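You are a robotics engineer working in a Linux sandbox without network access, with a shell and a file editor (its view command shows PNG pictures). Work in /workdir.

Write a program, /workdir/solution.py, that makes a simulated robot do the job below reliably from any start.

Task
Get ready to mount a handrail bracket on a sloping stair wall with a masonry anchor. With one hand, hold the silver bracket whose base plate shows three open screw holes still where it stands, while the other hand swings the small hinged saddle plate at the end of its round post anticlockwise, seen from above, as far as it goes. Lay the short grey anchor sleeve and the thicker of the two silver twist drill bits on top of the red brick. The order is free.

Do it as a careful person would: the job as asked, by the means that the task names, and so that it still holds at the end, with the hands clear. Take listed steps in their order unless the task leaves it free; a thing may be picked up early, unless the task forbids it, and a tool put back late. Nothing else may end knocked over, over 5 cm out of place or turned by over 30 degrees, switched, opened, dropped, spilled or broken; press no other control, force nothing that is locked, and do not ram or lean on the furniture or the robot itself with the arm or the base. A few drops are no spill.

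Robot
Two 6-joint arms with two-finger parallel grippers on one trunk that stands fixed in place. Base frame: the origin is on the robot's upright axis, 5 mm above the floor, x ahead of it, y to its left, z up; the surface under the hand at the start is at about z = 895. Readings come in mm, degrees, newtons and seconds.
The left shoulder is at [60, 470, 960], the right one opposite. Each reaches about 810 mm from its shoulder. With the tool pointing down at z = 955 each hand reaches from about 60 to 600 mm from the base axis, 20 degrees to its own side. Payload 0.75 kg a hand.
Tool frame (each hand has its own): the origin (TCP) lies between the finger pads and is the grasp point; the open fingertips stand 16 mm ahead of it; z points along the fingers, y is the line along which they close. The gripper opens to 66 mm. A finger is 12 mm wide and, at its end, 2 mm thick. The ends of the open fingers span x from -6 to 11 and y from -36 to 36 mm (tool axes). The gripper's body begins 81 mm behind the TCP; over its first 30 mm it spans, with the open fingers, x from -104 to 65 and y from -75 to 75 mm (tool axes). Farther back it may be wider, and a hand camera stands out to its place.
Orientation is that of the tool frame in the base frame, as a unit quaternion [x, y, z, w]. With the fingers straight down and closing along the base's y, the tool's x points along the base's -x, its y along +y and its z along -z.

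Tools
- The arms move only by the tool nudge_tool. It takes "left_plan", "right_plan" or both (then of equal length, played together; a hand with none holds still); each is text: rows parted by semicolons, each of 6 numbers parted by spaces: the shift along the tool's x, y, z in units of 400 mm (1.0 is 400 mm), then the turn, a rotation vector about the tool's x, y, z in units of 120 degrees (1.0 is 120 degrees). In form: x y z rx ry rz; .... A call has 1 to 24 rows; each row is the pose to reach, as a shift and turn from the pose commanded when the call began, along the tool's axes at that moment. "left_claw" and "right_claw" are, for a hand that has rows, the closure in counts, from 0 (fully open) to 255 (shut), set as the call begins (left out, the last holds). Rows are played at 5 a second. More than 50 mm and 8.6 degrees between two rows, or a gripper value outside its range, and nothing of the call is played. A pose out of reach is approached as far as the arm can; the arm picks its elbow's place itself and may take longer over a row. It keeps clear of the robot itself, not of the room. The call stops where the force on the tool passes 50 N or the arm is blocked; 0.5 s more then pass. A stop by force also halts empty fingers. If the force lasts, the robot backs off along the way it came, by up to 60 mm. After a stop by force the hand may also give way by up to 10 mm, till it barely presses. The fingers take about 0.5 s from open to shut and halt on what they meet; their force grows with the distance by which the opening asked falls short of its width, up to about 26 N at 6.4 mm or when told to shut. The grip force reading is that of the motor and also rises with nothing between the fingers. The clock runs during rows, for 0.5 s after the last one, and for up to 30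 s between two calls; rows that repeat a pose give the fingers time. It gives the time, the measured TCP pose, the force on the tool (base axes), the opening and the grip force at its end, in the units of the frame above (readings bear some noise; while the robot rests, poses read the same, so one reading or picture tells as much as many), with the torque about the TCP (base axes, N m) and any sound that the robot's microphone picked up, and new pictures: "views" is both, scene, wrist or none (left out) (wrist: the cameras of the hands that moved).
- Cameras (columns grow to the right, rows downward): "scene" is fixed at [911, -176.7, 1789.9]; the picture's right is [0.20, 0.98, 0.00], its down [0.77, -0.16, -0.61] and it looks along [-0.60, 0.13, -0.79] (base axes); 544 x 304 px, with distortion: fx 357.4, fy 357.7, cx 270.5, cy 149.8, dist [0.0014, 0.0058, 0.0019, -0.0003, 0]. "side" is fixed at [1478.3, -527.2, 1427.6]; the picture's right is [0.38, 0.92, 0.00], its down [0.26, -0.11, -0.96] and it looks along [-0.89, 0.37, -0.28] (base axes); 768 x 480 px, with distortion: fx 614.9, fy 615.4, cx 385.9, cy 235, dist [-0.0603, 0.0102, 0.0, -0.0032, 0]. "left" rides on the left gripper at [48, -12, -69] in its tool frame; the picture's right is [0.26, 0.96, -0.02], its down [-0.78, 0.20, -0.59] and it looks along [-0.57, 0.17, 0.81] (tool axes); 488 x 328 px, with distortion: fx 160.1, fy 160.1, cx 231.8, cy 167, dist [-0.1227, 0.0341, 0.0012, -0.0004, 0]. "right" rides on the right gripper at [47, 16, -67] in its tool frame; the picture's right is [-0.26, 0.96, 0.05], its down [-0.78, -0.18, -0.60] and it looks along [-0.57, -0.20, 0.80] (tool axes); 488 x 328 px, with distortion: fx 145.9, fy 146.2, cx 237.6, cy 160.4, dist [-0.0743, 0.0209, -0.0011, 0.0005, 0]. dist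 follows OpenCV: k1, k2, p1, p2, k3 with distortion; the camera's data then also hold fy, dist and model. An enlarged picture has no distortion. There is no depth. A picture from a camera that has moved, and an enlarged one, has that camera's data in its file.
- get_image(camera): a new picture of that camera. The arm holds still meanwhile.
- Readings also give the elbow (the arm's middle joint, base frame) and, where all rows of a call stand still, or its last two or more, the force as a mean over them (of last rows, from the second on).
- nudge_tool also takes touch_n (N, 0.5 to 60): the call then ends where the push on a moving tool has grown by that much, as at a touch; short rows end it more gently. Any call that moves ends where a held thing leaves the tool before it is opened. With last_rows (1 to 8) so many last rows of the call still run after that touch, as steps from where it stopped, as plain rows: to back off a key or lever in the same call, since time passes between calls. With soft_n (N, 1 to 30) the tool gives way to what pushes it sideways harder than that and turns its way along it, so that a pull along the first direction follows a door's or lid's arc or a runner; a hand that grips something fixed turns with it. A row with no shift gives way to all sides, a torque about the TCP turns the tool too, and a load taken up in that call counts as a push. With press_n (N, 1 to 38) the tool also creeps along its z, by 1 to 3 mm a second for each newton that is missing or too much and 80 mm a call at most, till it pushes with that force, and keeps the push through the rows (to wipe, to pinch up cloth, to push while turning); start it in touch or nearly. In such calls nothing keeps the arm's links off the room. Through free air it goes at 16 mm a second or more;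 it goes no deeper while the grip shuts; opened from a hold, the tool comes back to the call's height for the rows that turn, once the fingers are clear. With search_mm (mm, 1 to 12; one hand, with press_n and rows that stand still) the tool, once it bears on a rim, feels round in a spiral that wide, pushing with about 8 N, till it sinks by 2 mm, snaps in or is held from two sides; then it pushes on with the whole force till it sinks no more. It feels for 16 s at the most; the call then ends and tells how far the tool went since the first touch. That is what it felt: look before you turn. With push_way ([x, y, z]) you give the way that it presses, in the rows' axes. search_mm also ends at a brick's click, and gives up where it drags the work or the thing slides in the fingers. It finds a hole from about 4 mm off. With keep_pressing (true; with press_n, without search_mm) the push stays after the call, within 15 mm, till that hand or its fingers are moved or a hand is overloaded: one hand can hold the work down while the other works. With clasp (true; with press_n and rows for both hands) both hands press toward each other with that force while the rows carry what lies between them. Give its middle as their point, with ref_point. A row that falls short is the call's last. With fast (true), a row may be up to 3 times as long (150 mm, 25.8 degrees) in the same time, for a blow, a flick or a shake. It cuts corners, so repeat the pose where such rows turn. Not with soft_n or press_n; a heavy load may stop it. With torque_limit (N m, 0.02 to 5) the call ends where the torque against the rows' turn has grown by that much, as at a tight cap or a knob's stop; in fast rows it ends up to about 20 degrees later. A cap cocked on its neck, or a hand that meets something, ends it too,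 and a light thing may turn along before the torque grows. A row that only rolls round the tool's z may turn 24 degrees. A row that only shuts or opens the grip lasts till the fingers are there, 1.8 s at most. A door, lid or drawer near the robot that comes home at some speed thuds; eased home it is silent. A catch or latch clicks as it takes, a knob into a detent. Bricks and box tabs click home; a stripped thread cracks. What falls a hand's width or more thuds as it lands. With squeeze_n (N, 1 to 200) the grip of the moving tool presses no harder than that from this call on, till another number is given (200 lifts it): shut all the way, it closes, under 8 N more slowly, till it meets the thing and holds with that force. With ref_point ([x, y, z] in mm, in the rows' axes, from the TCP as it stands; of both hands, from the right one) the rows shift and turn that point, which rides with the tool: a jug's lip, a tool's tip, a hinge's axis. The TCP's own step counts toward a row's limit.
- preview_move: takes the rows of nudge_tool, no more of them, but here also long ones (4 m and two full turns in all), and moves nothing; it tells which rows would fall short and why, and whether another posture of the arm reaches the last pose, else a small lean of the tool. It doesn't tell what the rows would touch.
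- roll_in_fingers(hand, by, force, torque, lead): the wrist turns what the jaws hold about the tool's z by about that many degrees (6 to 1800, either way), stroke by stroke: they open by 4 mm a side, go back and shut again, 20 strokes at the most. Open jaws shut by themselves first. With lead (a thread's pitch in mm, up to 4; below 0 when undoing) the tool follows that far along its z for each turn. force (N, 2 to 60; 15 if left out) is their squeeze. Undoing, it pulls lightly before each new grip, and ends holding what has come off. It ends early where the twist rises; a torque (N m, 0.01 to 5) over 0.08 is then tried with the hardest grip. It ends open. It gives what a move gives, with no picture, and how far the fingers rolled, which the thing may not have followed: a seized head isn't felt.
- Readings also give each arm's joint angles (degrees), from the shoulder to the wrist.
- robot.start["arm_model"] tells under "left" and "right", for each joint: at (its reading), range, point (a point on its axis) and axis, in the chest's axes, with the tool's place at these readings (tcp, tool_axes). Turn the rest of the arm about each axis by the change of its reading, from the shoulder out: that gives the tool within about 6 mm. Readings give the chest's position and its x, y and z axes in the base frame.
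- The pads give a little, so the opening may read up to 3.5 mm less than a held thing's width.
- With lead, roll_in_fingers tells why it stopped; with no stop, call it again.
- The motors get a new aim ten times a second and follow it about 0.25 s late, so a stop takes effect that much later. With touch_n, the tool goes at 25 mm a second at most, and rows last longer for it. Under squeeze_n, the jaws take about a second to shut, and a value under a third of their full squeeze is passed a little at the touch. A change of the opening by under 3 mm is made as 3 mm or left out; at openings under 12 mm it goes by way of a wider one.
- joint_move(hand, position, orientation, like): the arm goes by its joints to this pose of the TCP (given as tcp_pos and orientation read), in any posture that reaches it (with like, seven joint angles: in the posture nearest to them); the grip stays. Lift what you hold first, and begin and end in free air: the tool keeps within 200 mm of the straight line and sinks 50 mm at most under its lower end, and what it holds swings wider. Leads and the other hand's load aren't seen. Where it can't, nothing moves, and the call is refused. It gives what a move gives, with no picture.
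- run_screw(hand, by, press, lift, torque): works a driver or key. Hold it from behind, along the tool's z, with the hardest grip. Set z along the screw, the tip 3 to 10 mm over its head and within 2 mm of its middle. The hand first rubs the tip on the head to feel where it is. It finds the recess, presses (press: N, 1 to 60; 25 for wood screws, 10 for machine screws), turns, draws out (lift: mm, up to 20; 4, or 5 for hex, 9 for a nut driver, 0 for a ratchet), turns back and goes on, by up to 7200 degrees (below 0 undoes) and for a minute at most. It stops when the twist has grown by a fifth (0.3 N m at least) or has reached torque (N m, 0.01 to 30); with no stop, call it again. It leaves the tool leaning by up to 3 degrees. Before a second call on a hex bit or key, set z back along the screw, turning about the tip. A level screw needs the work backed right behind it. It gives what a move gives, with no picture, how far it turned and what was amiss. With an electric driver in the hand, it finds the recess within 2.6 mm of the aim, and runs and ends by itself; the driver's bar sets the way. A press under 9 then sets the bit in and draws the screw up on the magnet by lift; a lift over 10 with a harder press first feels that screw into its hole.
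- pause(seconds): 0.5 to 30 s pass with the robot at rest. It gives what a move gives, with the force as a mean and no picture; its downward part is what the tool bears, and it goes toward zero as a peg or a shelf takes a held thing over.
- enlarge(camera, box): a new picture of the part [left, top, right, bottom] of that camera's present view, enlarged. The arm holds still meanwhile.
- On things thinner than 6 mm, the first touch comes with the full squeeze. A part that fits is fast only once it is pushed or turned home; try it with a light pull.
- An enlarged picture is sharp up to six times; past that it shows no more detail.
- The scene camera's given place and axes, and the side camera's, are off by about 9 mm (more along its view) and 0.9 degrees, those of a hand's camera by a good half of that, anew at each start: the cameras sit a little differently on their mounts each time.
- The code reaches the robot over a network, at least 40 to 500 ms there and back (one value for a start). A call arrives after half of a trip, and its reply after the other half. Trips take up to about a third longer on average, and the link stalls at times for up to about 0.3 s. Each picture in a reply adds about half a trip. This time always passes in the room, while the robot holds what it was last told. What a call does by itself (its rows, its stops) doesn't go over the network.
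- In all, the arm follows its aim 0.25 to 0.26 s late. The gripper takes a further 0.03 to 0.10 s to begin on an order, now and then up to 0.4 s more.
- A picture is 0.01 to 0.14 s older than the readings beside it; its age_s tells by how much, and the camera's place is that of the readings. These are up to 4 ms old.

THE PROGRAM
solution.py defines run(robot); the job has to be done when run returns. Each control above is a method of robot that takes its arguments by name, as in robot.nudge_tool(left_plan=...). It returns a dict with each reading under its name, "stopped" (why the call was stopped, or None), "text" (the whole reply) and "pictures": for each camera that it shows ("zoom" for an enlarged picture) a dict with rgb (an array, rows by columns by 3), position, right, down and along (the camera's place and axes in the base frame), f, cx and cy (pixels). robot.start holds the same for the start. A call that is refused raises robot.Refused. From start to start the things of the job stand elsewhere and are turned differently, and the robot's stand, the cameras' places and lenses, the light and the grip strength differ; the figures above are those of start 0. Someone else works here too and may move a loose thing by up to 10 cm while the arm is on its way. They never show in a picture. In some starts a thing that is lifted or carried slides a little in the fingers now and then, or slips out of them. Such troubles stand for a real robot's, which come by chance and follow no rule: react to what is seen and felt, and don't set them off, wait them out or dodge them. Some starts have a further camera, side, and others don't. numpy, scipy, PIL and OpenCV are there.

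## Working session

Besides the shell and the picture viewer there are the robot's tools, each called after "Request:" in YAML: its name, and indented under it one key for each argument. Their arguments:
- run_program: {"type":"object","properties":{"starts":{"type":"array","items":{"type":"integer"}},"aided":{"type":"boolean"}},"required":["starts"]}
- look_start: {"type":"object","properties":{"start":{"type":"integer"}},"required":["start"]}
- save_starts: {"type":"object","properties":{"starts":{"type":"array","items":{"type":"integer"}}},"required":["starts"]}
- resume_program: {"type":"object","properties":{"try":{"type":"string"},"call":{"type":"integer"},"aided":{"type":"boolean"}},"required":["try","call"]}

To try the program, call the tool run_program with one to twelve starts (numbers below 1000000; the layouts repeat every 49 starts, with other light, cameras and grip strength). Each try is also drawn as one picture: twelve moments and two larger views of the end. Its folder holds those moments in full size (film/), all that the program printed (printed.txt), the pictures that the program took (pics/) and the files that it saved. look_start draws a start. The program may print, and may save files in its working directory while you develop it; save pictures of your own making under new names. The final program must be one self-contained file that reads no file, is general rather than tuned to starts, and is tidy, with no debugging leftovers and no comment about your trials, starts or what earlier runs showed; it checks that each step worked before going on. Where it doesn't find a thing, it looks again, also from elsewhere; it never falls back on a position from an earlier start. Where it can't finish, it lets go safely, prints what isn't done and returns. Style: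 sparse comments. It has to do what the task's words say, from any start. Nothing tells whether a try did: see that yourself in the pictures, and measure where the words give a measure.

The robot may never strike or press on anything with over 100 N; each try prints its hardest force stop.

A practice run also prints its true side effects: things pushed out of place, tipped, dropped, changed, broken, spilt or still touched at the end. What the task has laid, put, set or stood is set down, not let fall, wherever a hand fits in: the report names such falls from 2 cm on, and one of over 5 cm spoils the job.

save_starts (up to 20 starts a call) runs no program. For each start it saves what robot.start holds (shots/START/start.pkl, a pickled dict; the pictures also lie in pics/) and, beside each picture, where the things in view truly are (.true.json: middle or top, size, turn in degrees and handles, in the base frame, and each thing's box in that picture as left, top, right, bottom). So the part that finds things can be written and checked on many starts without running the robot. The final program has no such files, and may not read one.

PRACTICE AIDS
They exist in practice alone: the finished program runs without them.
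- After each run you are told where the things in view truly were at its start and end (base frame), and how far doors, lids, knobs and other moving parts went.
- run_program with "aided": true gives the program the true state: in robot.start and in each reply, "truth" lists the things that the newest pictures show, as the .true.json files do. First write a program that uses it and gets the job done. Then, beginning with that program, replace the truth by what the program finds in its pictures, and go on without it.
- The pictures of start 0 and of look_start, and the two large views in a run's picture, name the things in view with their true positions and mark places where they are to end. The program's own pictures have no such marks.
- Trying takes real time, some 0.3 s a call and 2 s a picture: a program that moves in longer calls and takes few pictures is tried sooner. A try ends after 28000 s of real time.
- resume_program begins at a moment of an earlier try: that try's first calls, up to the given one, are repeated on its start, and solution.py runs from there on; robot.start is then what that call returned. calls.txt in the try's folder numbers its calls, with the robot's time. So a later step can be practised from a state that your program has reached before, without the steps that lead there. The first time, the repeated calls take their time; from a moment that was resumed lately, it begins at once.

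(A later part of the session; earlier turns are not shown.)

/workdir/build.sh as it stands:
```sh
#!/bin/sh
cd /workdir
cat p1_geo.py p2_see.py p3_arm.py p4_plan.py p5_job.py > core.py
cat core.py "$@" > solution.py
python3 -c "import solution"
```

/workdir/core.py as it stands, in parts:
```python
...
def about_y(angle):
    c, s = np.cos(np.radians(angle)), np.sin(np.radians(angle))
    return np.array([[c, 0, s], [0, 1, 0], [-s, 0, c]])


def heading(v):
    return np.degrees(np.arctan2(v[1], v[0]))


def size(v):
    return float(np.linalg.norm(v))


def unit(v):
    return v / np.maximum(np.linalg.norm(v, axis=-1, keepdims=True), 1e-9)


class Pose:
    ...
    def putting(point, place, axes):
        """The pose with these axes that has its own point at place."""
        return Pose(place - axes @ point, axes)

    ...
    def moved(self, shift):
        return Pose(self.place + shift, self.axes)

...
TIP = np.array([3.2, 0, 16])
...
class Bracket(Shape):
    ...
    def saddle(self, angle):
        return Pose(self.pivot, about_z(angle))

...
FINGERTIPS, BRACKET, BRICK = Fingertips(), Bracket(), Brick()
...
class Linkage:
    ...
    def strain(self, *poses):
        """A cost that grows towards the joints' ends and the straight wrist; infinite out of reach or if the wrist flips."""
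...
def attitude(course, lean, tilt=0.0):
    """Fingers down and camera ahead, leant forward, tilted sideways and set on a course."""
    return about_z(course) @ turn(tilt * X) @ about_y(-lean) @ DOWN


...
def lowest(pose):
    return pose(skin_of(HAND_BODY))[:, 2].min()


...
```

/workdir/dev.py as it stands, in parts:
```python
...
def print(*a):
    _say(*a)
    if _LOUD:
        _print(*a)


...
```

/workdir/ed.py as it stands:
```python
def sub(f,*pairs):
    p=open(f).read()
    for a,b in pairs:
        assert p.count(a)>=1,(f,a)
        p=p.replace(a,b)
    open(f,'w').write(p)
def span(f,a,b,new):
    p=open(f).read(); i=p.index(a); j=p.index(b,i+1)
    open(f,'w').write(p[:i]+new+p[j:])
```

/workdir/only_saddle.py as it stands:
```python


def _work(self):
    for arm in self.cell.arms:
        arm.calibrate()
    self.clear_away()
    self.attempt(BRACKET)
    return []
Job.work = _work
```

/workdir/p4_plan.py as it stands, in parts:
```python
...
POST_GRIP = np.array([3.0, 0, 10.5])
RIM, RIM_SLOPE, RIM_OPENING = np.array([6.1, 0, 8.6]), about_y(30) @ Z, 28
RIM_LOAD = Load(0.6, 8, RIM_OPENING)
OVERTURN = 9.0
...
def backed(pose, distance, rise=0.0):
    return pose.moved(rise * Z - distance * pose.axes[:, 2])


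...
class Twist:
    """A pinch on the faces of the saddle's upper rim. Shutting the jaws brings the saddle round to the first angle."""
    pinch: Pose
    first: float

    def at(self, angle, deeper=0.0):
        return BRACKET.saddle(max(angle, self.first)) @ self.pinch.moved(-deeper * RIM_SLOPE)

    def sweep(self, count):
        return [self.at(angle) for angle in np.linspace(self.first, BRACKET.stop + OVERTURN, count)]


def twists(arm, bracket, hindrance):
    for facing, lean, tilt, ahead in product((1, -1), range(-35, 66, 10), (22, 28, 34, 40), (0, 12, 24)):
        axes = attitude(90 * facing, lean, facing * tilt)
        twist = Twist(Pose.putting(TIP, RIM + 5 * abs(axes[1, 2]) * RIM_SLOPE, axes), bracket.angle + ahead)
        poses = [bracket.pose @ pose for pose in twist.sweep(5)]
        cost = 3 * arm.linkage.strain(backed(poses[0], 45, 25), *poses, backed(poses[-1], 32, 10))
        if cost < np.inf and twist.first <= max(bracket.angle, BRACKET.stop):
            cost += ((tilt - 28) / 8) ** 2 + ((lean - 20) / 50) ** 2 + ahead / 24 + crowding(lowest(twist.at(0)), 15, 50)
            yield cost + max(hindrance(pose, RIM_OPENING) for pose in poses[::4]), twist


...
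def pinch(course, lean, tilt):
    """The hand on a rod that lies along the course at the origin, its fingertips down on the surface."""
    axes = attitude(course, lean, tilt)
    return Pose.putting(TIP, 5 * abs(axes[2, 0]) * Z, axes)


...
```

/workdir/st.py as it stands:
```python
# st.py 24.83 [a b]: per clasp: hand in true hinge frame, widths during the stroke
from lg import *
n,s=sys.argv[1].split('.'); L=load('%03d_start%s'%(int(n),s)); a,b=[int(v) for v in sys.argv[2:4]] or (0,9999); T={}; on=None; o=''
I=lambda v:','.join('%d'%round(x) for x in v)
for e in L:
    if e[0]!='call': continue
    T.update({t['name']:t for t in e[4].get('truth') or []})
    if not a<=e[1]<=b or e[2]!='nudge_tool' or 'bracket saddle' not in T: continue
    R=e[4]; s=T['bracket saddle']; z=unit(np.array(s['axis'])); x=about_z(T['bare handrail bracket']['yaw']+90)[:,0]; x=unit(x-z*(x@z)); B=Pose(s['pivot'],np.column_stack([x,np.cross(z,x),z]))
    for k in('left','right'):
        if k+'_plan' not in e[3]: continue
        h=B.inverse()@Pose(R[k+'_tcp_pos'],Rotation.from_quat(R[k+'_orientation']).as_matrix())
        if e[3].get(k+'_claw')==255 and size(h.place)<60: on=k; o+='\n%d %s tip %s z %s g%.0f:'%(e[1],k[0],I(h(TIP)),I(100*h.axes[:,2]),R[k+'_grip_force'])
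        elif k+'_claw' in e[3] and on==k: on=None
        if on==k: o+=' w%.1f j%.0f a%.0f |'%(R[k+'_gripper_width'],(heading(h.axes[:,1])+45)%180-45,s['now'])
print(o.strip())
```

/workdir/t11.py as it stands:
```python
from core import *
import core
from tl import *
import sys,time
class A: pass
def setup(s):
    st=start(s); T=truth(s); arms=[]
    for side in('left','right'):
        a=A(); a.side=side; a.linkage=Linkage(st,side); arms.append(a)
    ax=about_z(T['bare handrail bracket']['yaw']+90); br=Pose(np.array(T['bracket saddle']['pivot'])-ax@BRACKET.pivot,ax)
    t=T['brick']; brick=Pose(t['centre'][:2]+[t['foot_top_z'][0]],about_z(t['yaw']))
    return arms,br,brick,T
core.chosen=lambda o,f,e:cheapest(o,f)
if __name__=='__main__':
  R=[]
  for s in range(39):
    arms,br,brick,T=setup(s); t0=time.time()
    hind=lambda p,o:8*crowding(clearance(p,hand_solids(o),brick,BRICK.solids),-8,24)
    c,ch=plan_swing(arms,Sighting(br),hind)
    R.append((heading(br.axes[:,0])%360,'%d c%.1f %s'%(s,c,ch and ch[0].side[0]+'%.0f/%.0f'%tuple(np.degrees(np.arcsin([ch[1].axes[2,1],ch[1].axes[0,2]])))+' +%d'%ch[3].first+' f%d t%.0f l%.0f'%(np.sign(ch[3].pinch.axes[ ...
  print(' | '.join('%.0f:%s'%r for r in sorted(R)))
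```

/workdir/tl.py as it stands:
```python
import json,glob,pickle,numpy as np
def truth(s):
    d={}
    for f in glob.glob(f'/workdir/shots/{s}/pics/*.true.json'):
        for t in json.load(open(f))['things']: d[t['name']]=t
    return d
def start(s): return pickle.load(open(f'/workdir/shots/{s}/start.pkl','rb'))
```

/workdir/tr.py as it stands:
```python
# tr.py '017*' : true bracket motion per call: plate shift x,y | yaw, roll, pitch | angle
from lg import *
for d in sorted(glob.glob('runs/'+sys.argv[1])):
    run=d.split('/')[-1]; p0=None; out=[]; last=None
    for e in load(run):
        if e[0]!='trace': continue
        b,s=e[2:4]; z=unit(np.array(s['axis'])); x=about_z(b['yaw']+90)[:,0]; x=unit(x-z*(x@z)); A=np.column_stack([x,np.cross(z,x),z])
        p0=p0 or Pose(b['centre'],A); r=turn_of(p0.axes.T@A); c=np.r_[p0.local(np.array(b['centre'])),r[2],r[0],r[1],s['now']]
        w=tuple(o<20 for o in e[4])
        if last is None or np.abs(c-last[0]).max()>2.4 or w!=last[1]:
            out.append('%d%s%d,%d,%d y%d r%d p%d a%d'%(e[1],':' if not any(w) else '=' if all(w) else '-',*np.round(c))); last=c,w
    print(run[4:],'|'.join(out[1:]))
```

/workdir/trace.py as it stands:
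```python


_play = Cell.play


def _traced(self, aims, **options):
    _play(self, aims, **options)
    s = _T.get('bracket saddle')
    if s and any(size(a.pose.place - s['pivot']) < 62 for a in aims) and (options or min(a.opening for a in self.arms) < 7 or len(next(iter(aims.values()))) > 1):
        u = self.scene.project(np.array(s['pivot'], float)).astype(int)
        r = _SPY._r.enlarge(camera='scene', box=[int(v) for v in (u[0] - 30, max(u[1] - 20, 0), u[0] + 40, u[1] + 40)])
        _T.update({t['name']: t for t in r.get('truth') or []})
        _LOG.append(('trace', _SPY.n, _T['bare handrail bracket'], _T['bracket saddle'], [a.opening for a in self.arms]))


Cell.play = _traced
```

Request:
run_program:
  starts: [61,62]

```text
start 61: the program ran to its end; ended at 257 s after 245 calls; force stops 0; side effects: none; picture: runs/030_start61/film.png
truly, at the start (base frame, mm): bare handrail bracket middle [411.0, 85.0, 933.0], turned 177.0 degrees; bracket saddle middle [408.0, 19.0, 962.0], turned to -0.0 degrees (shut -40.0, open 40.0); lead anchor middle [469.0, 219.0, 900.0], turned -114.0 degrees; brick middle [613.0, 186.0, 928.0], turned 79.0 degrees; thick masonry bit middle [499.0, 194.0, 899.0], turned -30.0 degrees; drill speed slider middle [481.0, -399.0, 1139.0], slid to 0.0 (shut 0.0, open 12.0); hammer drill middle [487.0, -404.0, 1036.0], turned 48.0 degrees; drill direction switch middle [498.0, -414.0, 1076.0], slid to -0.0 (shut -5.0, open 5.0); drill mode collar middle [529.0, -443.0, 1106.0], turned to 45.0 degrees (shut 0.0, open 90.0); drill trigger middle [511.0, -427.0, 1058.0], slid to -0.0 (shut 0.0, open 8.0); drill chuck middle [553.0, -465.0, 1106.0], turned to 0.0 degrees (shut 0.0, open 150.0); pointed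 pan-head screw middle [462.0, 265.0, 900.0], turned 28.0 degrees; battery pack middle [503.0, -419.0, 920.0], turned 48.0 degrees; safety goggles middle [509.0, -642.0, 929.0], turned 117.0 degrees; machine screw middle [552.0, 39.0, 899.0], turned 85.0 degrees; machine screw middle [545.0, 15.0, 899.0], turned 67.0 degrees
truly, at the end (base frame, mm): bare handrail bracket middle [412.0, 93.0, 933.0], turned 176.0 degrees; bracket saddle middle [411.0, 28.0, 962.0], turned to 40.0 degrees (shut -40.0, open 40.0); lead anchor middle [597.0, 122.0, 965.0], turned -93.0 degrees; brick middle [611.0, 187.0, 928.0], turned 79.0 degrees; thick masonry bit middle [617.0, 205.0, 965.0], turned -10.0 degrees; drill speed slider middle [481.0, -399.0, 1139.0], slid to 0.0 (shut 0.0, open 12.0); hammer drill middle [487.0, -404.0, 1036.0], turned 48.0 degrees; drill direction switch middle [498.0, -414.0, 1076.0], slid to -0.0 (shut -5.0, open 5.0); drill trigger middle [511.0, -427.0, 1058.0], slid to -0.0 (shut 0.0, open 8.0); drill mode collar middle [529.0, -443.0, 1106.0], turned to 45.0 degrees (shut 0.0, open 90.0); drill chuck middle [553.0, -465.0, 1106.0], turned to 0.0 degrees (shut 0.0, open 150.0); pointed pan-head screw middle [462.0, 265.0, 900.0], turned 28.0 degrees; battery pack middle [503.0, -419.0, 920.0], turned 48.0 degrees
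truly, parts that move: bracket saddle turns from -40 (shut) to 40 (open) degrees: -0 at the start, -0 to 40 on the way, 40 at the end; drill speed slider slides from 0 (shut) to 12 (open) mm: 0 at the start, 0 to 0 on the way, 0 at the end; drill direction switch slides from -5 (shut) to 5 (open) mm: -0 at the start, -0 to -0 on the way, -0 at the end; drill mode collar turns from 0 (shut) to 90 (open) degrees: 45 at the start, 45 to 45 on the way, 45 at the end; drill trigger slides from 0 (shut) to 8 (open) mm: -0 at the start, -0 to -0 on the way, -0 at the end; drill chuck turns from 0 (shut) to 150 (open) degrees: 0 at the start, 0 to 0 on the way, 0 at the end; pack release button turns from 0 (shut) to 12 (open) degrees: -0 at the start, -0 to -0 on the way, -0 at the end

start 62: the program ran to its end; ended at 328 s after 278 calls; force stops 0; side effects: none; picture: runs/030_start62/film.png
truly, at the start (base frame, mm): bare handrail bracket middle [450.0, 65.0, 936.0], turned 175.0 degrees; bracket saddle middle [445.0, -1.0, 965.0], turned to 0.0 degrees (shut -40.0, open 40.0); lead anchor middle [493.0, 184.0, 904.0], turned -110.0 degrees; brick middle [640.0, 178.0, 932.0], turned 96.0 degrees; thick masonry bit middle [525.0, 161.0, 903.0], turned -26.0 degrees; pointed pan-head screw middle [483.0, 229.0, 904.0], turned 32.0 degrees; machine screw middle [583.0, -15.0, 903.0], turned 71.0 degrees; concrete screw middle [594.0, -117.0, 904.0], turned -65.0 degrees; concrete screw middle [596.0, -126.0, 904.0], turned -60.0 degrees; machine screw middle [588.0, 9.0, 903.0], turned 89.0 degrees; concrete screw middle [596.0, -135.0, 904.0], turned -56.0 degrees; thin masonry bit middle [611.0, -237.0, 902.0], turned -57.0 degrees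; drill chuck middle [605.0, -371.0, 1109.0], turned to 0.0 degrees (shut 0.0, open 150.0)
truly, at the end (base frame, mm): bare handrail bracket middle [449.0, 66.0, 936.0], turned 175.0 degrees; bracket saddle middle [447.0, 1.0, 965.0], turned to 40.0 degrees (shut -40.0, open 40.0); lead anchor middle [643.0, 108.0, 969.0], turned -92.0 degrees; brick middle [639.0, 180.0, 932.0], turned 96.0 degrees; thick masonry bit middle [644.0, 211.0, 968.0], turned -175.0 degrees; drill speed slider middle [558.0, -457.0, 1142.0], slid to 0.0 (shut 0.0, open 12.0); drill mode collar middle [589.0, -400.0, 1109.0], turned to 45.0 degrees (shut 0.0, open 90.0); hammer drill middle [561.0, -450.0, 1040.0], turned 151.0 degrees; drill direction switch middle [568.0, -437.0, 1080.0], slid to -0.0 (shut -5.0, open 5.0); drill chuck middle [605.0, -371.0, 1109.0], turned to 0.0 degrees (shut 0.0, open 150.0); drill trigger middle [577.0, -421.0, 1062.0], slid to -0.0 (shut 0.0, open 8.0); pointed pan-head screw middle [483.0, 230.0, 904.0], turned 34.0 degrees; battery pack middle [572.0, -431.0, 924.0], turned 151.0 degrees
truly, parts that move: bracket saddle turns from -40 (shut) to 40 (open) degrees: 0 at the start, -0.2 to 40 on the way, 40 at the end; drill chuck turns from 0 (shut) to 150 (open) degrees: 0 at the start, 0 to 0 on the way, 0 at the end; drill speed slider slides from 0 (shut) to 12 (open) mm: 0 at the start, 0 to 0 on the way, 0 at the end; drill mode collar turns from 0 (shut) to 90 (open) degrees: 45 at the start, 45 to 45 on the way, 45 at the end; drill direction switch slides from -5 (shut) to 5 (open) mm: -0 at the start, -0 to -0 on the way, -0 at the end; drill trigger slides from 0 (shut) to 8 (open) mm: -0 at the start, -0 to -0 on the way, -0 at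 the end; pack release button turns from 0 (shut) to 12 (open) degrees: -0 at the start, -0 to -0 on the way, -0 at the end
```

View /workdir/runs/030_start61/film.png

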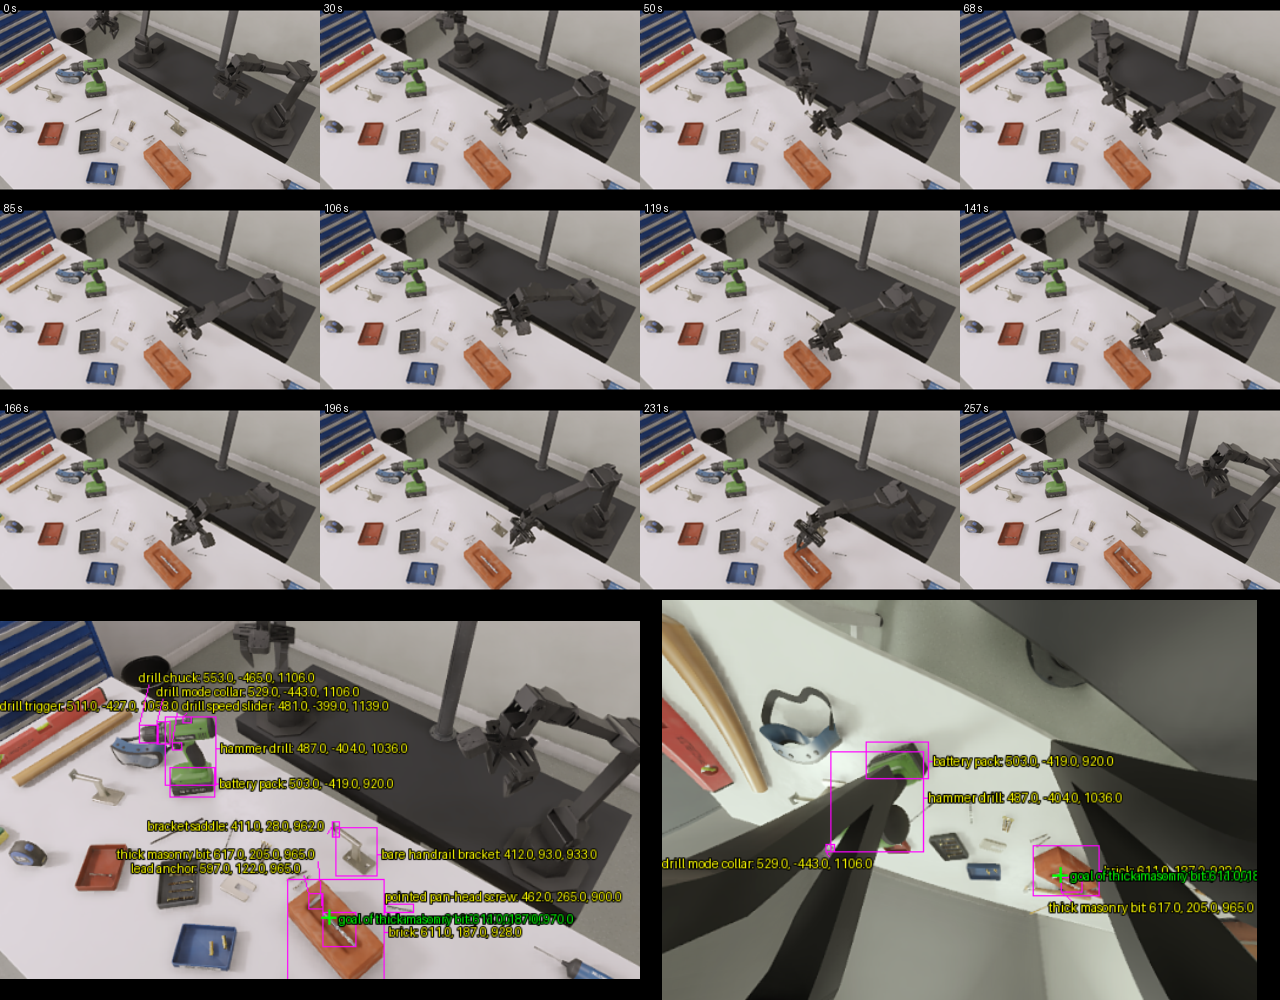

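```bash
cd /workdir; python3 t11.py; cat > t38.py <<'E'
from t11 import *
for s in range(39):
    arms,br,brick,T=setup(s); h=heading(br.axes[:,0])%360
    if h<285: continue
    a=arms[1]; o=''
    for facing in (1,-1):
      for lean in (45,55,65,75,80):
        l=lean*facing
        axes=attitude(90*facing,l,0)
        p=Pose.putting(TIP,np.array([4.5,-5.5,0]),axes)
        ok=[an for an in range(-20,80,2) if a.linkage.strain(br@BRACKET.saddle(an)@p)<np.inf]
        o+=' f%d l%d %s low%.0f|'%(facing,lean,ok and (ok[0],ok[-1]),lowest(BRACKET.saddle(0)@p))
    print(s,round(h),br.place[:2].round(),'d%.0f rel%.0f'%(size((br(BRACKET.pivot)-a.linkage.shoulder)[:2]),(heading(a.linkage.shoulder-br(BRACKET.pivot))-h)%360-360),o)
print(a.linkage.upper,a.linkage.fore,a.linkage.hand,a.linkage.low,a.linkage.high)
E
python3 t38.py
```

```text
202:23 c1.4 l-24/48 +0 f-1 t34 l5 | 206:16 c2.0 l-54/24 +0 f-1 t28 l35 | 209:19 c1.1 l-18/48 +0 f1 t34 l5 | 210:9 c2.8 l-36/48 +24 f1 t34 l5 | 222:32 c1.3 l-36/48 +0 f1 t28 l15 | 227:18 c1.0 l-24/48 +0 f1 t28 l15 | 228:21 c0.5 l6/48 +0 f1 t28 l35 | 230:30 c1.2 l6/48 +0 f-1 t34 l-5 | 231:5 c0.6 l6/48 +0 f1 t28 l35 | 236:27 c1.0 l-12/48 +0 f-1 t28 l-15 | 238:7 c0.5 l6/48 +0 f1 t28 l35 | 243:20 c0.7 l6/48 +12 f1 t28 l35 | 243:37 c1.3 l0/48 +24 f1 t28 l35 | 250:2 c0.7 l12/48 +0 f1 t28 l25 | 260:31 c1.1 l6/48 +0 f-1 t28 l-25 | 260:6 c1.0 l-12/48 +0 f-1 t28 l-15 | 262:0 c0.9 l0/48 +0 f-1 t28 l-15 | 265:13 c1.1 l6/48 +0 f-1 t28 l-25 | 267:12 c1.1 l6/48 +0 f-1 t28 l-25 | 267:25 c0.9 l0/48 +0 f-1 t28 l-15 | 273:26 c1.1 l6/48 +0 f-1 t28 l-25 | 273:8 c0.9 l0/48 +0 f-1 t28 l-15 | 274:10 c0.9 l0/48 +0 f-1 t28 l-15 | 275:17 c1.5 l18/48 +0 f-1 t28 l-35 | 276:14 c1.1 l6/48 +0 f-1 t28 l-25 | 276:22 c1.1 l6/48 +0 f-1 t28 l-25 | 281:15 c1.1 l6/48 +0 f-1 t28 l-25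 | 282:28 c1.1 l6/48 +0 f-1 t28 l-25 | 285:4 c1.1 l6/48 +0 f-1 t28 l-25 | 295:29 c1.5 l18/48 +0 f-1 t28 l-35 | 301:3 c1.8 l18/48 +24 f1 t28 l45 | 306:1 c2.0 l30/48 +12 f1 t28 l45 | 311:36 c7.4 r-66/0 +24 f-1 t28 l55 | 318:34 c5.3 r-54/12 +24 f-1 t22 l45 | 322:33 c4.2 r-48/24 +24 f-1 t34 l55 | 324:38 cinf None | 326:35 c3.3 r-54/24 +24 f-1 t28 l45 | 333:11 c4.1 r-54/12 +24 f-1 t28 l45 | 333:24 c3.6 r-48/36 +24 f-1 t28 l45
1 306 [362.  45.] d576 rel-72  f1 l45 (-20, 78) low64| f1 l55 (-20, 78) low36| f1 l65 (-20, 78) low10| f1 l75 (-20, 78) low-15| f1 l80 (-20, 78) low-26| f-1 l45 (-20, 78) low70| f-1 l55 (-20, 78) low54| f-1 l65 (-20, 78) low37| f-1 l75 (-20, 78) low22| f-1 l80 (-20, 78) low15|
3 301 [414.  79.] d629 rel-69  f1 l45 (-20, 78) low64| f1 l55 (-20, 78) low36| f1 l65 (-20, 78) low10| f1 l75 (-20, 78) low-15| f1 l80 (-20, 78) low-26| f-1 l45 (-20, 78) low70| f-1 l55 (-20, 78) low54| f-1 l65 (-20, 78) low37| f-1 l75 (-20, 78) low22| f-1 l80 (-20, 78) low15|
4 285 [341.  94.] d586 rel-45  f1 l45 (-20, 78) low64| f1 l55 (-20, 78) low36| f1 l65 (-20, 78) low10| f1 l75 (-20, 78) low-15| f1 l80 (-20, 78) low-26| f-1 l45 (-20, 78) low70| f-1 l55 (-20, 78) low54| f-1 l65 (-20, 78) low37| f-1 l75 (-20, 78) low22| f-1 l80 (-20, 78) low15|
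11 333 [379. 182.] d727 rel-94  f1 l45 [] low64| f1 l55 (-20, 24) low36| f1 l65 (-20, 32) low10| f1 l75 (-20, 36) low-15| f1 l80 (16, 38) low-26| f-1 l45 [] low70| f-1 l55 (-20, 22) low54| f-1 l65 (-20, 30) low37| f-1 l75 (-20, 36) low22| f-1 l80 (16, 36) low15|
24 333 [368.  56.] d616 rel-99  f1 l45 (-20, 54) low64| f1 l55 (-20, 58) low36| f1 l65 (4, 60) low10| f1 l75 (16, 60) low-15| f1 l80 (22, 62) low-26| f-1 l45 (-20, 54) low70| f-1 l55 (-20, 58) low54| f-1 l65 (2, 60) low37| f-1 l75 (16, 60) low22| f-1 l80 (20, 60) low15|
29 295 [333.  97.] d593 rel-55  f1 l45 (-20, 78) low64| f1 l55 (-20, 78) low36| f1 l65 (-20, 78) low10| f1 l75 (-20, 78) low-15| f1 l80 (-20, 78) low-26| f-1 l45 (-20, 78) low70| f-1 l55 (-20, 78) low54| f-1 l65 (-20, 78) low37| f-1 l75 (-20, 78) low22| f-1 l80 (-20, 78) low15|
33 322 [367. 124.] d660 rel-85  f1 l45 (-20, 52) low64| f1 l55 (-20, 58) low36| f1 l65 (-20, 62) low10| f1 l75 (-20, 64) low-15| f1 l80 (32, 64) low-26| f-1 l45 (-20, 50) low70| f-1 l55 (-20, 58) low54| f-1 l65 (-20, 62) low37| f-1 l75 (-20, 64) low22| f-1 l80 (32, 64) low15|
34 318 [375. 145.] d677 rel-80  f1 l45 (-20, 50) low64| f1 l55 (-20, 58) low36| f1 l65 (-20, 62) low10| f1 l75 (-20, 64) low-15| f1 l80 (-20, 64) low-26| f-1 l45 (-20, 48) low70| f-1 l55 (-20, 56) low54| f-1 l65 (-20, 60) low37| f-1 l75 (-20, 64) low22| f-1 l80 (-20, 64) low15|
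35 326 [368. 146.] d684 rel-88  f1 l45 (-20, 38) low64| f1 l55 (-20, 48) low36| f1 l65 (-20, 52) low10| f1 l75 (-20, 54) low-15| f1 l80 (28, 56) low-26| f-1 l45 (-20, 36) low70| f-1 l55 (-20, 46) low54| f-1 l65 (-20, 52) low37| f-1 l75 (-20, 54) low22| f-1 l80 (28, 56) low15|
36 311 [382. 203.] d724 rel-71  f1 l45 (6, 28) low64| f1 l55 (-12, 48) low36| f1 l65 (-20, 56) low10| f1 l75 (-20, 60) low-15| f1 l80 (-20, 60) low-26| f-1 l45 [] low70| f-1 l55 (-12, 46) low54| f-1 l65 (-20, 54) low37| f-1 l75 (-20, 60) low22| f-1 l80 (-20, 60) low15|
38 324 [ 405. -519.] d403 rel-156  f1 l45 (-20, 70) low64| f1 l55 (-20, 58) low36| f1 l65 (-20, 50) low10| f1 l75 (-20, 44) low-15| f1 l80 (-20, 42) low-26| f-1 l45 (-20, 70) low70| f-1 l55 (-20, 58) low54| f-1 l65 (-20, 50) low37| f-1 l75 (-20, 44) low22| f-1 l80 (-20, 42) low15|
305.88595914163824 300.0640431641219 199.80305302972724 [-175. -104.   34. -175. -105. -175.] [175.  70. 178. 175. 126. 175.]
```

```bash
cd /workdir && cp p4_plan.py p4_v30.txt && cp p5_job.py p5_v30.txt && python3 - <<'E'
from ed import *
sub('p4_plan.py',
("RIM, RIM_SLOPE, RIM_OPENING = np.array([6.1, 0, 8.6]), about_y(30) @ Z, 28\n","RIM_OPENING = 28\n"),
("saddle's upper rim.","saddle's rim."),
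("self.pinch.moved(-deeper * RIM_SLOPE)","backed(self.pinch, -deeper)"),
("""    for facing, lean, tilt, ahead in product((1, -1), range(-35, 66, 10), (22, 28, 34, 40), (0, 12, 24)):
        axes = attitude(90 * facing, lean, facing * tilt)
        twist = Twist(Pose.putting(TIP, RIM + 5 * abs(axes[1, 2]) * RIM_SLOPE, axes), bracket.angle + ahead)
""",
'''    """The fingers point at the post's axis and stop just short of the hinge."""
    for facing, lean, tilt, ahead in product((1, -1), range(-34, 63, 8), range(10, 41, 6), (0, 12, 24)):
        axes = attitude(90 * facing, lean, facing * tilt)
        y, z = -9.2 * unit(axes[1:, 2])
        twist = Twist(Pose.putting(TIP, BRACKET.rail + [-np.sqrt(21 ** 2 - z ** 2), y, z], axes), bracket.angle + ahead)
'''),
("((tilt - 28) / 8) ** 2","((tilt - 8 - 2.3 * z) / 8) ** 2"))
E
./build.sh && python3 t11.py
```

```text
202:23 c1.3 l-24/48 +0 f-1 t34 l6 | 206:16 c2.1 l-48/36 +0 f1 t34 l-2 | 209:19 c1.0 l-18/48 +0 f1 t34 l6 | 210:9 c2.5 l-36/48 +12 f-1 t34 l-2 | 222:32 c1.3 l-36/48 +0 f1 t28 l14 | 227:18 c1.0 l-24/48 +0 f1 t28 l14 | 228:21 c0.6 l6/48 +0 f1 t28 l30 | 230:30 c1.2 l-18/48 +0 f1 t34 l6 | 231:5 c0.7 l6/48 +0 f1 t28 l30 | 236:27 c1.0 l-12/48 +0 f-1 t28 l-18 | 238:7 c0.6 l6/48 +0 f1 t28 l30 | 243:20 c0.9 l6/48 +12 f1 t28 l30 | 243:37 c1.5 l6/48 +24 f1 t28 l30 | 250:2 c0.6 l6/48 +0 f1 t28 l30 | 260:31 c0.9 l0/48 +0 f-1 t28 l-18 | 260:6 c1.0 l-12/48 +0 f-1 t28 l-18 | 262:0 c0.9 l6/48 +0 f-1 t34 l-10 | 265:13 c1.2 l12/48 +0 f-1 t28 l-26 | 267:12 c1.2 l12/48 +0 f-1 t28 l-26 | 267:25 c0.9 l6/48 +0 f-1 t34 l-10 | 273:26 c1.1 l0/48 +0 f-1 t28 l-18 | 273:8 c0.9 l6/48 +0 f-1 t34 l-10 | 274:10 c0.9 l6/48 +0 f-1 t34 l-10 | 275:17 c1.2 l12/48 +0 f-1 t28 l-26 | 276:14 c1.2 l12/48 +0 f-1 t28 l-26 | 276:22 c1.2 l12/48 +0 f-1 t28 l-26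 | 281:15 c1.0 l0/48 +0 f-1 t28 l-18 | 282:28 c1.1 l12/48 +0 f-1 t28 l-18 | 285:4 c1.2 l12/48 +0 f-1 t28 l-26 | 295:29 c1.7 l18/48 +0 f-1 t28 l-34 | 301:3 c1.6 l18/48 +24 f1 t22 l46 | 306:1 c2.2 l-30/48 +24 f1 t22 l46 | 311:36 c7.1 l18/48 +24 f1 t10 l62 | 318:34 c4.8 l30/36 +24 f1 t16 l62 | 322:33 c4.5 l-18/48 +24 f1 t16 l62 | 324:38 cinf None | 326:35 c5.2 r-54/24 +24 f-1 t28 l38 | 333:11 c5.7 r-60/24 +24 f-1 t28 l38 | 333:24 c4.8 l0/48 +12 f1 t10 l62
```

```bash
cd /workdir && ./build.sh dev.py only_saddle.py trace.py
```

```text
(no output)
```

Request:
run_program:
  starts: [83,84,85,66]
  aided: true

```text
start 83: the program ran to its end; ended at 155 s after 169 calls; force stops 0; side effects: none; picture: runs/031_start83/film.png
truly, at the start (base frame, mm): bare handrail bracket middle [374.0, 144.0, 930.0], turned -132.0 degrees; bracket saddle middle [424.0, 100.0, 959.0], turned to -0.0 degrees (shut -40.0, open 40.0); lead anchor middle [468.0, 210.0, 898.0], turned -111.0 degrees; brick middle [610.0, 235.0, 925.0], turned -86.0 degrees; thick masonry bit middle [498.0, 186.0, 897.0], turned -27.0 degrees; drill speed slider middle [498.0, -434.0, 1136.0], slid to 0.0 (shut 0.0, open 12.0); hammer drill middle [505.0, -431.0, 1034.0], turned 112.0 degrees; drill direction switch middle [519.0, -426.0, 1073.0], slid to -0.0 (shut -5.0, open 5.0); drill trigger middle [536.0, -419.0, 1055.0], slid to -0.0 (shut 0.0, open 8.0); pointed pan-head screw middle [459.0, 255.0, 897.0], turned 30.0 degrees; drill mode collar middle [558.0, -410.0, 1103.0], turned to 45.0 degrees (shut 0.0, open 90.0); drill chuck middle [588.0, -397.0, 1103.0], turned to 0.0 degrees (shut 0.0, open 150.0); battery pack middle [526.0, -423.0, 918.0], turned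 112.0 degrees; safety goggles middle [494.0, -638.0, 925.0], turned 110.0 degrees; pack release button middle [580.0, -401.0, 912.0], turned to -0.0 degrees (shut 0.0, open 12.0); machine screw middle [558.0, 33.0, 897.0], turned 88.0 degrees
truly, at the end (base frame, mm): bare handrail bracket middle [375.0, 145.0, 930.0], turned -130.0 degrees; bracket saddle middle [427.0, 105.0, 959.0], turned to 28.6 degrees (shut -40.0, open 40.0); lead anchor middle [468.0, 210.0, 898.0], turned -111.0 degrees; brick middle [610.0, 235.0, 925.0], turned -86.0 degrees; thick masonry bit middle [498.0, 186.0, 897.0], turned -27.0 degrees; drill speed slider middle [498.0, -434.0, 1136.0], slid to 0.0 (shut 0.0, open 12.0); hammer drill middle [505.0, -431.0, 1034.0], turned 112.0 degrees; drill direction switch middle [519.0, -426.0, 1073.0], slid to -0.0 (shut -5.0, open 5.0); drill mode collar middle [558.0, -410.0, 1103.0], turned to 45.0 degrees (shut 0.0, open 90.0); drill trigger middle [536.0, -419.0, 1055.0], slid to -0.0 (shut 0.0, open 8.0); drill chuck middle [588.0, -397.0, 1103.0], turned to 0.0 degrees (shut 0.0, open 150.0); pointed pan-head screw middle [459.0, 255.0, 897.0], turned 30.0 degrees; battery pack middle [526.0, -423.0, 918.0], turned 112.0 degrees; pack release button middle [580.0, -401.0, 912.0], turned to -0.0 degrees (shut 0.0, open 12.0)
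truly, parts that move: bracket saddle turns from -40 (shut) to 40 (open) degrees: -0 at the start, -0 to 28.6 on the way, 28.6 at the end; drill speed slider slides from 0 (shut) to 12 (open) mm: 0 at the start, 0 to 0 on the way, 0 at the end; drill direction switch slides from -5 (shut) to 5 (open) mm: -0 at the start, -0 to -0 on the way, -0 at the end; drill trigger slides from 0 (shut) to 8 (open) mm: -0 at the start, -0 to -0 on the way, -0 at the end; drill mode collar turns from 0 (shut) to 90 (open) degrees: 45 at the start, 45 to 45 on the way, 45 at the end; drill chuck turns from 0 (shut) to 150 (open) degrees: 0 at the start, 0 to 0 on the way, 0 at the end; pack release button turns from 0 (shut) to 12 (open) degrees: -0 at the start, -0 to -0 on the way, -0 at the end
bracket: the saddle is short of its stop

start 84: the program ran to its end; ended at 137 s after 151 calls; force stops 0; side effects: none; picture: runs/031_start84/film.png
truly, at the start (base frame, mm): bare handrail bracket middle [369.0, 146.0, 933.0], turned -124.0 degrees; bracket saddle middle [424.0, 108.0, 962.0], turned to -0.0 degrees (shut -40.0, open 40.0); lead anchor middle [452.0, 230.0, 901.0], turned -115.0 degrees; brick middle [608.0, 233.0, 929.0], turned 105.0 degrees; thick masonry bit middle [481.0, 204.0, 900.0], turned -31.0 degrees; drill speed slider middle [448.0, -413.0, 1139.0], slid to 0.0 (shut 0.0, open 12.0); hammer drill middle [455.0, -416.0, 1037.0], turned 68.0 degrees; drill direction switch middle [469.0, -421.0, 1077.0], slid to -0.0 (shut -5.0, open 5.0); drill trigger middle [486.0, -428.0, 1059.0], slid to -0.0 (shut 0.0, open 8.0); drill mode collar middle [508.0, -437.0, 1106.0], turned to 45.0 degrees (shut 0.0, open 90.0); drill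 chuck middle [539.0, -449.0, 1106.0], turned to 0.0 degrees (shut 0.0, open 150.0); pointed pan-head screw middle [446.0, 276.0, 901.0], turned 26.0 degrees; battery pack middle [476.0, -424.0, 921.0], turned 68.0 degrees; safety goggles middle [418.0, -618.0, 933.0], turned 106.0 degrees; pack release button middle [530.0, -446.0, 916.0], turned to -0.0 degrees (shut 0.0, open 12.0); machine screw middle [530.0, 47.0, 900.0], turned 84.0 degrees
truly, at the end (base frame, mm): bare handrail bracket middle [358.0, 146.0, 933.0], turned -112.0 degrees; bracket saddle middle [420.0, 125.0, 962.0], turned to 40.0 degrees (shut -40.0, open 40.0); lead anchor middle [452.0, 230.0, 901.0], turned -115.0 degrees; brick middle [608.0, 233.0, 929.0], turned 105.0 degrees; thick masonry bit middle [481.0, 204.0, 900.0], turned -31.0 degrees; drill speed slider middle [448.0, -413.0, 1139.0], slid to 0.0 (shut 0.0, open 12.0); hammer drill middle [455.0, -416.0, 1037.0], turned 68.0 degrees; drill direction switch middle [469.0, -421.0, 1077.0], slid to -0.0 (shut -5.0, open 5.0); drill trigger middle [486.0, -428.0, 1059.0], slid to -0.0 (shut 0.0, open 8.0); drill mode collar middle [508.0, -437.0, 1106.0], turned to 45.0 degrees (shut 0.0, open 90.0); drill chuck middle [539.0, -449.0, 1106.0], turned to 0.0 degrees (shut 0.0, open 150.0); battery pack middle [476.0, -424.0, 921.0], turned 68.0 degrees; pointed pan-head screw middle [446.0, 276.0, 901.0], turned 26.0 degrees; pack release button middle [530.0, -446.0, 916.0], turned to -0.0 degrees (shut 0.0, open 12.0); thin masonry bit middle [529.0, -200.0, 899.0], turned -62.0 degrees; safety goggles middle [418.0, -618.0, 933.0], turned 106.0 degrees
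truly, parts that move: bracket saddle turns from -40 (shut) to 40 (open) degrees: -0 at the start, -0 to 40 on the way, 40 at the end; drill speed slider slides from 0 (shut) to 12 (open) mm: 0 at the start, 0 to 0 on the way, 0 at the end; drill direction switch slides from -5 (shut) to 5 (open) mm: -0 at the start, -0 to -0 on the way, -0 at the end; drill trigger slides from 0 (shut) to 8 (open) mm: -0 at the start, -0 to -0 on the way, -0 at the end; drill mode collar turns from 0 (shut) to 90 (open) degrees: 45 at the start, 45 to 45 on the way, 45 at the end; drill chuck turns from 0 (shut) to 150 (open) degrees: 0 at the start, 0 to 0 on the way, 0 at the end; pack release button turns from 0 (shut) to 12 (open) degrees: -0 at the start, -0 to -0 on the way, -0 at the end

start 85: the program ran to its end; ended at 86 s after 77 calls; force stops 0; side effects: none; picture: runs/031_start85/film.png
truly, at the start (base frame, mm): bare handrail bracket middle [382.0, 203.0, 932.0], turned -139.0 degrees; bracket saddle middle [425.0, 153.0, 961.0], turned to 0.0 degrees (shut -40.0, open 40.0); lead anchor middle [497.0, 291.0, 899.0], turned -118.0 degrees; brick middle [657.0, 283.0, 927.0], turned 92.0 degrees; thick masonry bit middle [525.0, 264.0, 899.0], turned -34.0 degrees; drill speed slider middle [472.0, -352.0, 1138.0], slid to 0.0 (shut 0.0, open 12.0); hammer drill middle [479.0, -350.0, 1035.0], turned 108.0 degrees; drill direction switch middle [494.0, -345.0, 1075.0], slid to -0.0 (shut -5.0, open 5.0); drill trigger middle [511.0, -340.0, 1057.0], slid to -0.0 (shut 0.0, open 8.0); drill mode collar middle [534.0, -332.0, 1105.0], turned to 45.0 degrees (shut 0.0, open 90.0); safety goggles middle [422.0, -553.0, 929.0], turned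 103.0 degrees; pointed pan-head screw middle [494.0, 337.0, 899.0], turned 23.0 degrees; drill chuck middle [565.0, -321.0, 1105.0], turned to 0.0 degrees (shut 0.0, open 150.0); battery pack middle [501.0, -343.0, 920.0], turned 108.0 degrees; pack release button middle [556.0, -324.0, 914.0], turned to -0.0 degrees (shut 0.0, open 12.0); machine screw middle [566.0, 105.0, 899.0], turned 81.0 degrees
truly, at the end (base frame, mm): bare handrail bracket middle [380.0, 204.0, 932.0], turned -138.0 degrees; bracket saddle middle [427.0, 158.0, 961.0], turned to 40.0 degrees (shut -40.0, open 40.0); lead anchor middle [497.0, 291.0, 899.0], turned -118.0 degrees; brick middle [657.0, 283.0, 927.0], turned 92.0 degrees; thick masonry bit middle [525.0, 264.0, 899.0], turned -34.0 degrees; drill speed slider middle [472.0, -352.0, 1138.0], slid to 0.0 (shut 0.0, open 12.0); hammer drill middle [479.0, -350.0, 1035.0], turned 108.0 degrees; drill direction switch middle [494.0, -345.0, 1075.0], slid to -0.0 (shut -5.0, open 5.0); drill mode collar middle [534.0, -332.0, 1105.0], turned to 45.0 degrees (shut 0.0, open 90.0); drill trigger middle [511.0, -340.0, 1057.0], slid to -0.0 (shut 0.0, open 8.0); drill chuck middle [565.0, -321.0, 1105.0], turned to 0.0 degrees (shut 0.0, open 150.0); battery pack middle [501.0, -343.0, 920.0], turned 108.0 degrees; pointed pan-head screw middle [494.0, 337.0, 899.0], turned 23.0 degrees; safety goggles middle [422.0, -553.0, 929.0], turned 103.0 degrees; pack release button middle [556.0, -324.0, 914.0], turned to -0.0 degrees (shut 0.0, open 12.0)
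truly, parts that move: bracket saddle turns from -40 (shut) to 40 (open) degrees: 0 at the start, 0 to 40 on the way, 40 at the end; drill speed slider slides from 0 (shut) to 12 (open) mm: 0 at the start, 0 to 0 on the way, 0 at the end; drill direction switch slides from -5 (shut) to 5 (open) mm: -0 at the start, -0 to -0 on the way, -0 at the end; drill trigger slides from 0 (shut) to 8 (open) mm: -0 at the start, -0 to -0 on the way, -0 at the end; drill mode collar turns from 0 (shut) to 90 (open) degrees: 45 at the start, 45 to 45 on the way, 45 at the end; drill chuck turns from 0 (shut) to 150 (open) degrees: 0 at the start, 0 to 0 on the way, 0 at the end; pack release button turns from 0 (shut) to 12 (open) degrees: -0 at the start, -0 to -0 on the way, -0 at the end

start 66: the program ran to its end; ended at 147 s after 102 calls; force stops 0; side effects: none; picture: runs/031_start66/film.png
truly, at the start (base frame, mm): bare handrail bracket middle [446.0, 49.0, 944.0], turned -175.0 degrees; bracket saddle middle [452.0, -17.0, 973.0], turned to -0.0 degrees (shut -40.0, open 40.0); lead anchor middle [503.0, 207.0, 911.0], turned -120.0 degrees; brick middle [635.0, 214.0, 939.0], turned -106.0 degrees; thick masonry bit middle [530.0, 180.0, 911.0], turned -36.0 degrees; pointed pan-head screw middle [500.0, 253.0, 911.0], turned 22.0 degrees; concrete screw middle [550.0, -106.0, 911.0], turned -75.0 degrees; concrete screw middle [550.0, -115.0, 911.0], turned -70.0 degrees; concrete screw middle [549.0, -125.0, 911.0], turned -66.0 degrees; machine screw middle [557.0, -4.0, 910.0], turned 61.0 degrees; machine screw middle [566.0, 19.0, 910.0], turned 79.0 degrees; thin masonry bit middle [546.0, -227.0, 909.0], turned -67.0 degrees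; drill speed slider middle [442.0, -436.0, 1150.0], slid to 0.0 (shut 0.0, open 12.0); hammer drill middle [449.0, -438.0, 1047.0], turned 77.0 degrees; drill trigger middle [481.0, -446.0, 1069.0], slid to -0.0 (shut 0.0, open 8.0); bracket cover plate middle [661.0, -106.0, 910.0], turned 3.0 degrees
truly, at the end (base frame, mm): bare handrail bracket middle [445.0, 53.0, 944.0], turned -175.0 degrees; bracket saddle middle [454.0, -12.0, 973.0], turned to 40.0 degrees (shut -40.0, open 40.0); lead anchor middle [503.0, 207.0, 911.0], turned -120.0 degrees; brick middle [635.0, 214.0, 939.0], turned -106.0 degrees; thick masonry bit middle [530.0, 180.0, 911.0], turned -36.0 degrees; drill speed slider middle [442.0, -436.0, 1150.0], slid to 0.0 (shut 0.0, open 12.0); hammer drill middle [449.0, -438.0, 1047.0], turned 77.0 degrees; drill trigger middle [481.0, -446.0, 1069.0], slid to -0.0 (shut 0.0, open 8.0); drill mode collar middle [505.0, -451.0, 1117.0], turned to 45.0 degrees (shut 0.0, open 90.0); drill chuck middle [537.0, -459.0, 1117.0], turned to 0.0 degrees (shut 0.0, open 150.0); battery pack middle [471.0, -443.0, 931.0], turned 77.0 degrees; pointed pan-head screw middle [500.0, 253.0, 911.0], turned 22.0 degrees; thin masonry bit middle [546.0, -227.0, 909.0], turned -67.0 degrees; safety goggles middle [402.0, -635.0, 941.0], turned 102.0 degrees
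truly, parts that move: bracket saddle turns from -40 (shut) to 40 (open) degrees: -0 at the start, -0 to 40 on the way, 40 at the end; drill speed slider slides from 0 (shut) to 12 (open) mm: 0 at the start, 0 to 0 on the way, 0 at the end; drill trigger slides from 0 (shut) to 8 (open) mm: -0 at the start, -0 to -0 on the way, -0 at the end; drill mode collar turns from 0 (shut) to 90 (open) degrees: 45 at the start, 45 to 45 on the way, 45 at the end; drill chuck turns from 0 (shut) to 150 (open) degrees: 0 at the start, 0 to 0 on the way, 0 at the end; pack release button turns from 0 (shut) to 12 (open) degrees: -0 at the start, -0 to -0 on the way, -0 at the end; drill direction switch slides from -5 (shut) to 5 (open) mm: -0 at the start, -0 to -0 on the way, -0 at the end
```

```bash
cd /workdir && python3 tr.py '031*'; for s in 83 84 85 66; do python3 st.py 31.$s; done
```

```text
start66 38-0,0,0 y0 r-1 p0 a0|57=-2,-1,1 y-1 r0 p4 a0|58=-1,-1,1 y-1 r0 p3 a10|59=-1,-2,1 y-1 r0 p3 a20|60=-1,-1,1 y-1 r0 p3 a29|61=-1,-1,1 y-1 r0 p3 a39|65--2,0,1 y0 r0 p5 a40|75:-4,-1,0 y0 r0 p0 a40
start83 23-1,1,0 y1 r0 p0 a0|39=1,1,0 y2 r0 p1 a0|40=1,1,0 y2 r0 p1 a10|41=1,-1,0 y2 r0 p0 a19|42=1,0,0 y2 r0 p0 a28|44-1,-1,0 y2 r0 p0 a28|57=0,0,0 y2 r0 p0 a28|62-0,1,0 y3 r0 p0 a28|78=-1,2,0 y2 r0 p1 a28|83-1,2,0 y3 r0 p0 a28|96=0,1,0 y3 r0 p0 a28|101-0,1,0 y3 r0 p0 a29|113:0,1,0 y2 r0 p0 a29
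start84 20-0,0,0 y0 r0 p0 a0|39=-3,-1,1 y-1 r0 p1 a0|42--1,-1,1 y-1 r0 p3 a0|55=1,1,1 y-3 r0 p2 a0|56-8,-2,4 y-1 r-2 p9 a0|57-4,-2,2 y0 r-1 p3 a0|69=-2,-5,4 y6 r1 p8 a0|70=0,-7,5 y11 r2 p10 a5|71=1,-8,5 y11 r2 p10 a16|72=1,-8,5 y11 r2 p10 a23|73=0,-7,5 y11 r2 p10 a32|74=0,-7,5 y11 r2 p9 a36|75--1,-7,5 y11 r2 p9 a36|89=-1,-8,4 y10 r0 p11 a36|90=-2,-9,4 y11 r-1 p11 a40|93--5,-9,5 y11 r-1 p11 a40|106:-9,-6,0 y12 r0 p0 a40
start85 20--1,1,1 y1 r-1 p-1 a0|38=-2,1,0 y-1 r1 p0 a24|39=0,1,0 y-1 r1 p0 a34|40=0,1,0 y0 r1 p0 a40|41=-2,-1,0 y3 r1 p0 a40|43--3,-1,0 y2 r1 p0 a40|54:-2,-1,0 y1 r0 p0 a40
23 l tip -32,-1,-5 z 57,-42,-70 g33: w15.1 j90 a-0 | w15.1 j90 a-0 |
39 r tip -17,-10,-9 z -46,73,-51 g33: w4.7 j24 a0 | w4.7 j33 a10 | w4.7 j43 a19 | w4.9 j52 a28 | w5.2 j55 a28 |
57 r tip -12,-8,-11 z -54,67,-52 g33: w2.6 j30 a28 | w2.9 j40 a28 | w3.6 j47 a28 | w4.4 j54 a28 | w4.4 j55 a28 |
78 r tip -12,-7,-12 z -53,67,-53 g33: w2.9 j30 a28 | w3.1 j40 a28 | w3.6 j47 a28 | w4.2 j53 a28 | w4.4 j55 a28 |
96 r tip -12,-7,-12 z -52,68,-52 g33: w2.9 j30 a28 | w3.1 j39 a28 | w3.6 j48 a28 | w4.2 j53 a28 | w4.4 j55 a28 |
20 r tip -19,4,-12 z 44,75,-50 g33: w15.0 j84 a0 | w15.0 j84 a0 |
39 l tip 3,14,2 z -10,-69,-72 g33: w3.2 j20 a0 | w2.9 j28 a0 | w0.0 j39 a0 |
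55 l tip -2,13,0 z -12,-69,-71 g26: w0.0 j22 a0 |
69 l tip 5,8,3 z -16,-70,-69 g33: w4.3 j11 a0 | w4.0 j15 a5 | w3.8 j24 a16 | w4.0 j33 a23 | w4.2 j42 a32 | w4.3 j48 a36 |
89 l tip -1,10,2 z 8,-70,-71 g33: w2.4 j32 a36 | w2.9 j40 a40 | w4.2 j50 a40 | w5.0 j56 a40 |
20 r tip -42,6,3 z 0,93,-38 g33: w15.2 j84 a0 | w15.0 j86 a0 |
38 l tip 4,8,3 z 3,-58,-81 g33: w2.8 j26 a24 | w2.8 j36 a34 | w3.0 j44 a40 | w4.0 j51 a40 | w4.0 j51 a40 |
38 l tip -26,-7,-12 z 70,-8,-71 g26: w15.1 j88 a0 | w15.1 j88 a0 |
57 r tip 7,4,7 z -40,39,-83 g26: w5.6 j-1 a0 | w5.3 j9 a10 | w5.3 j18 a20 | w5.0 j27 a29 | w4.8 j37 a39 | w3.4 j44 a40 | w4.2 j55 a40 | w4.5 j56 a40 |
```

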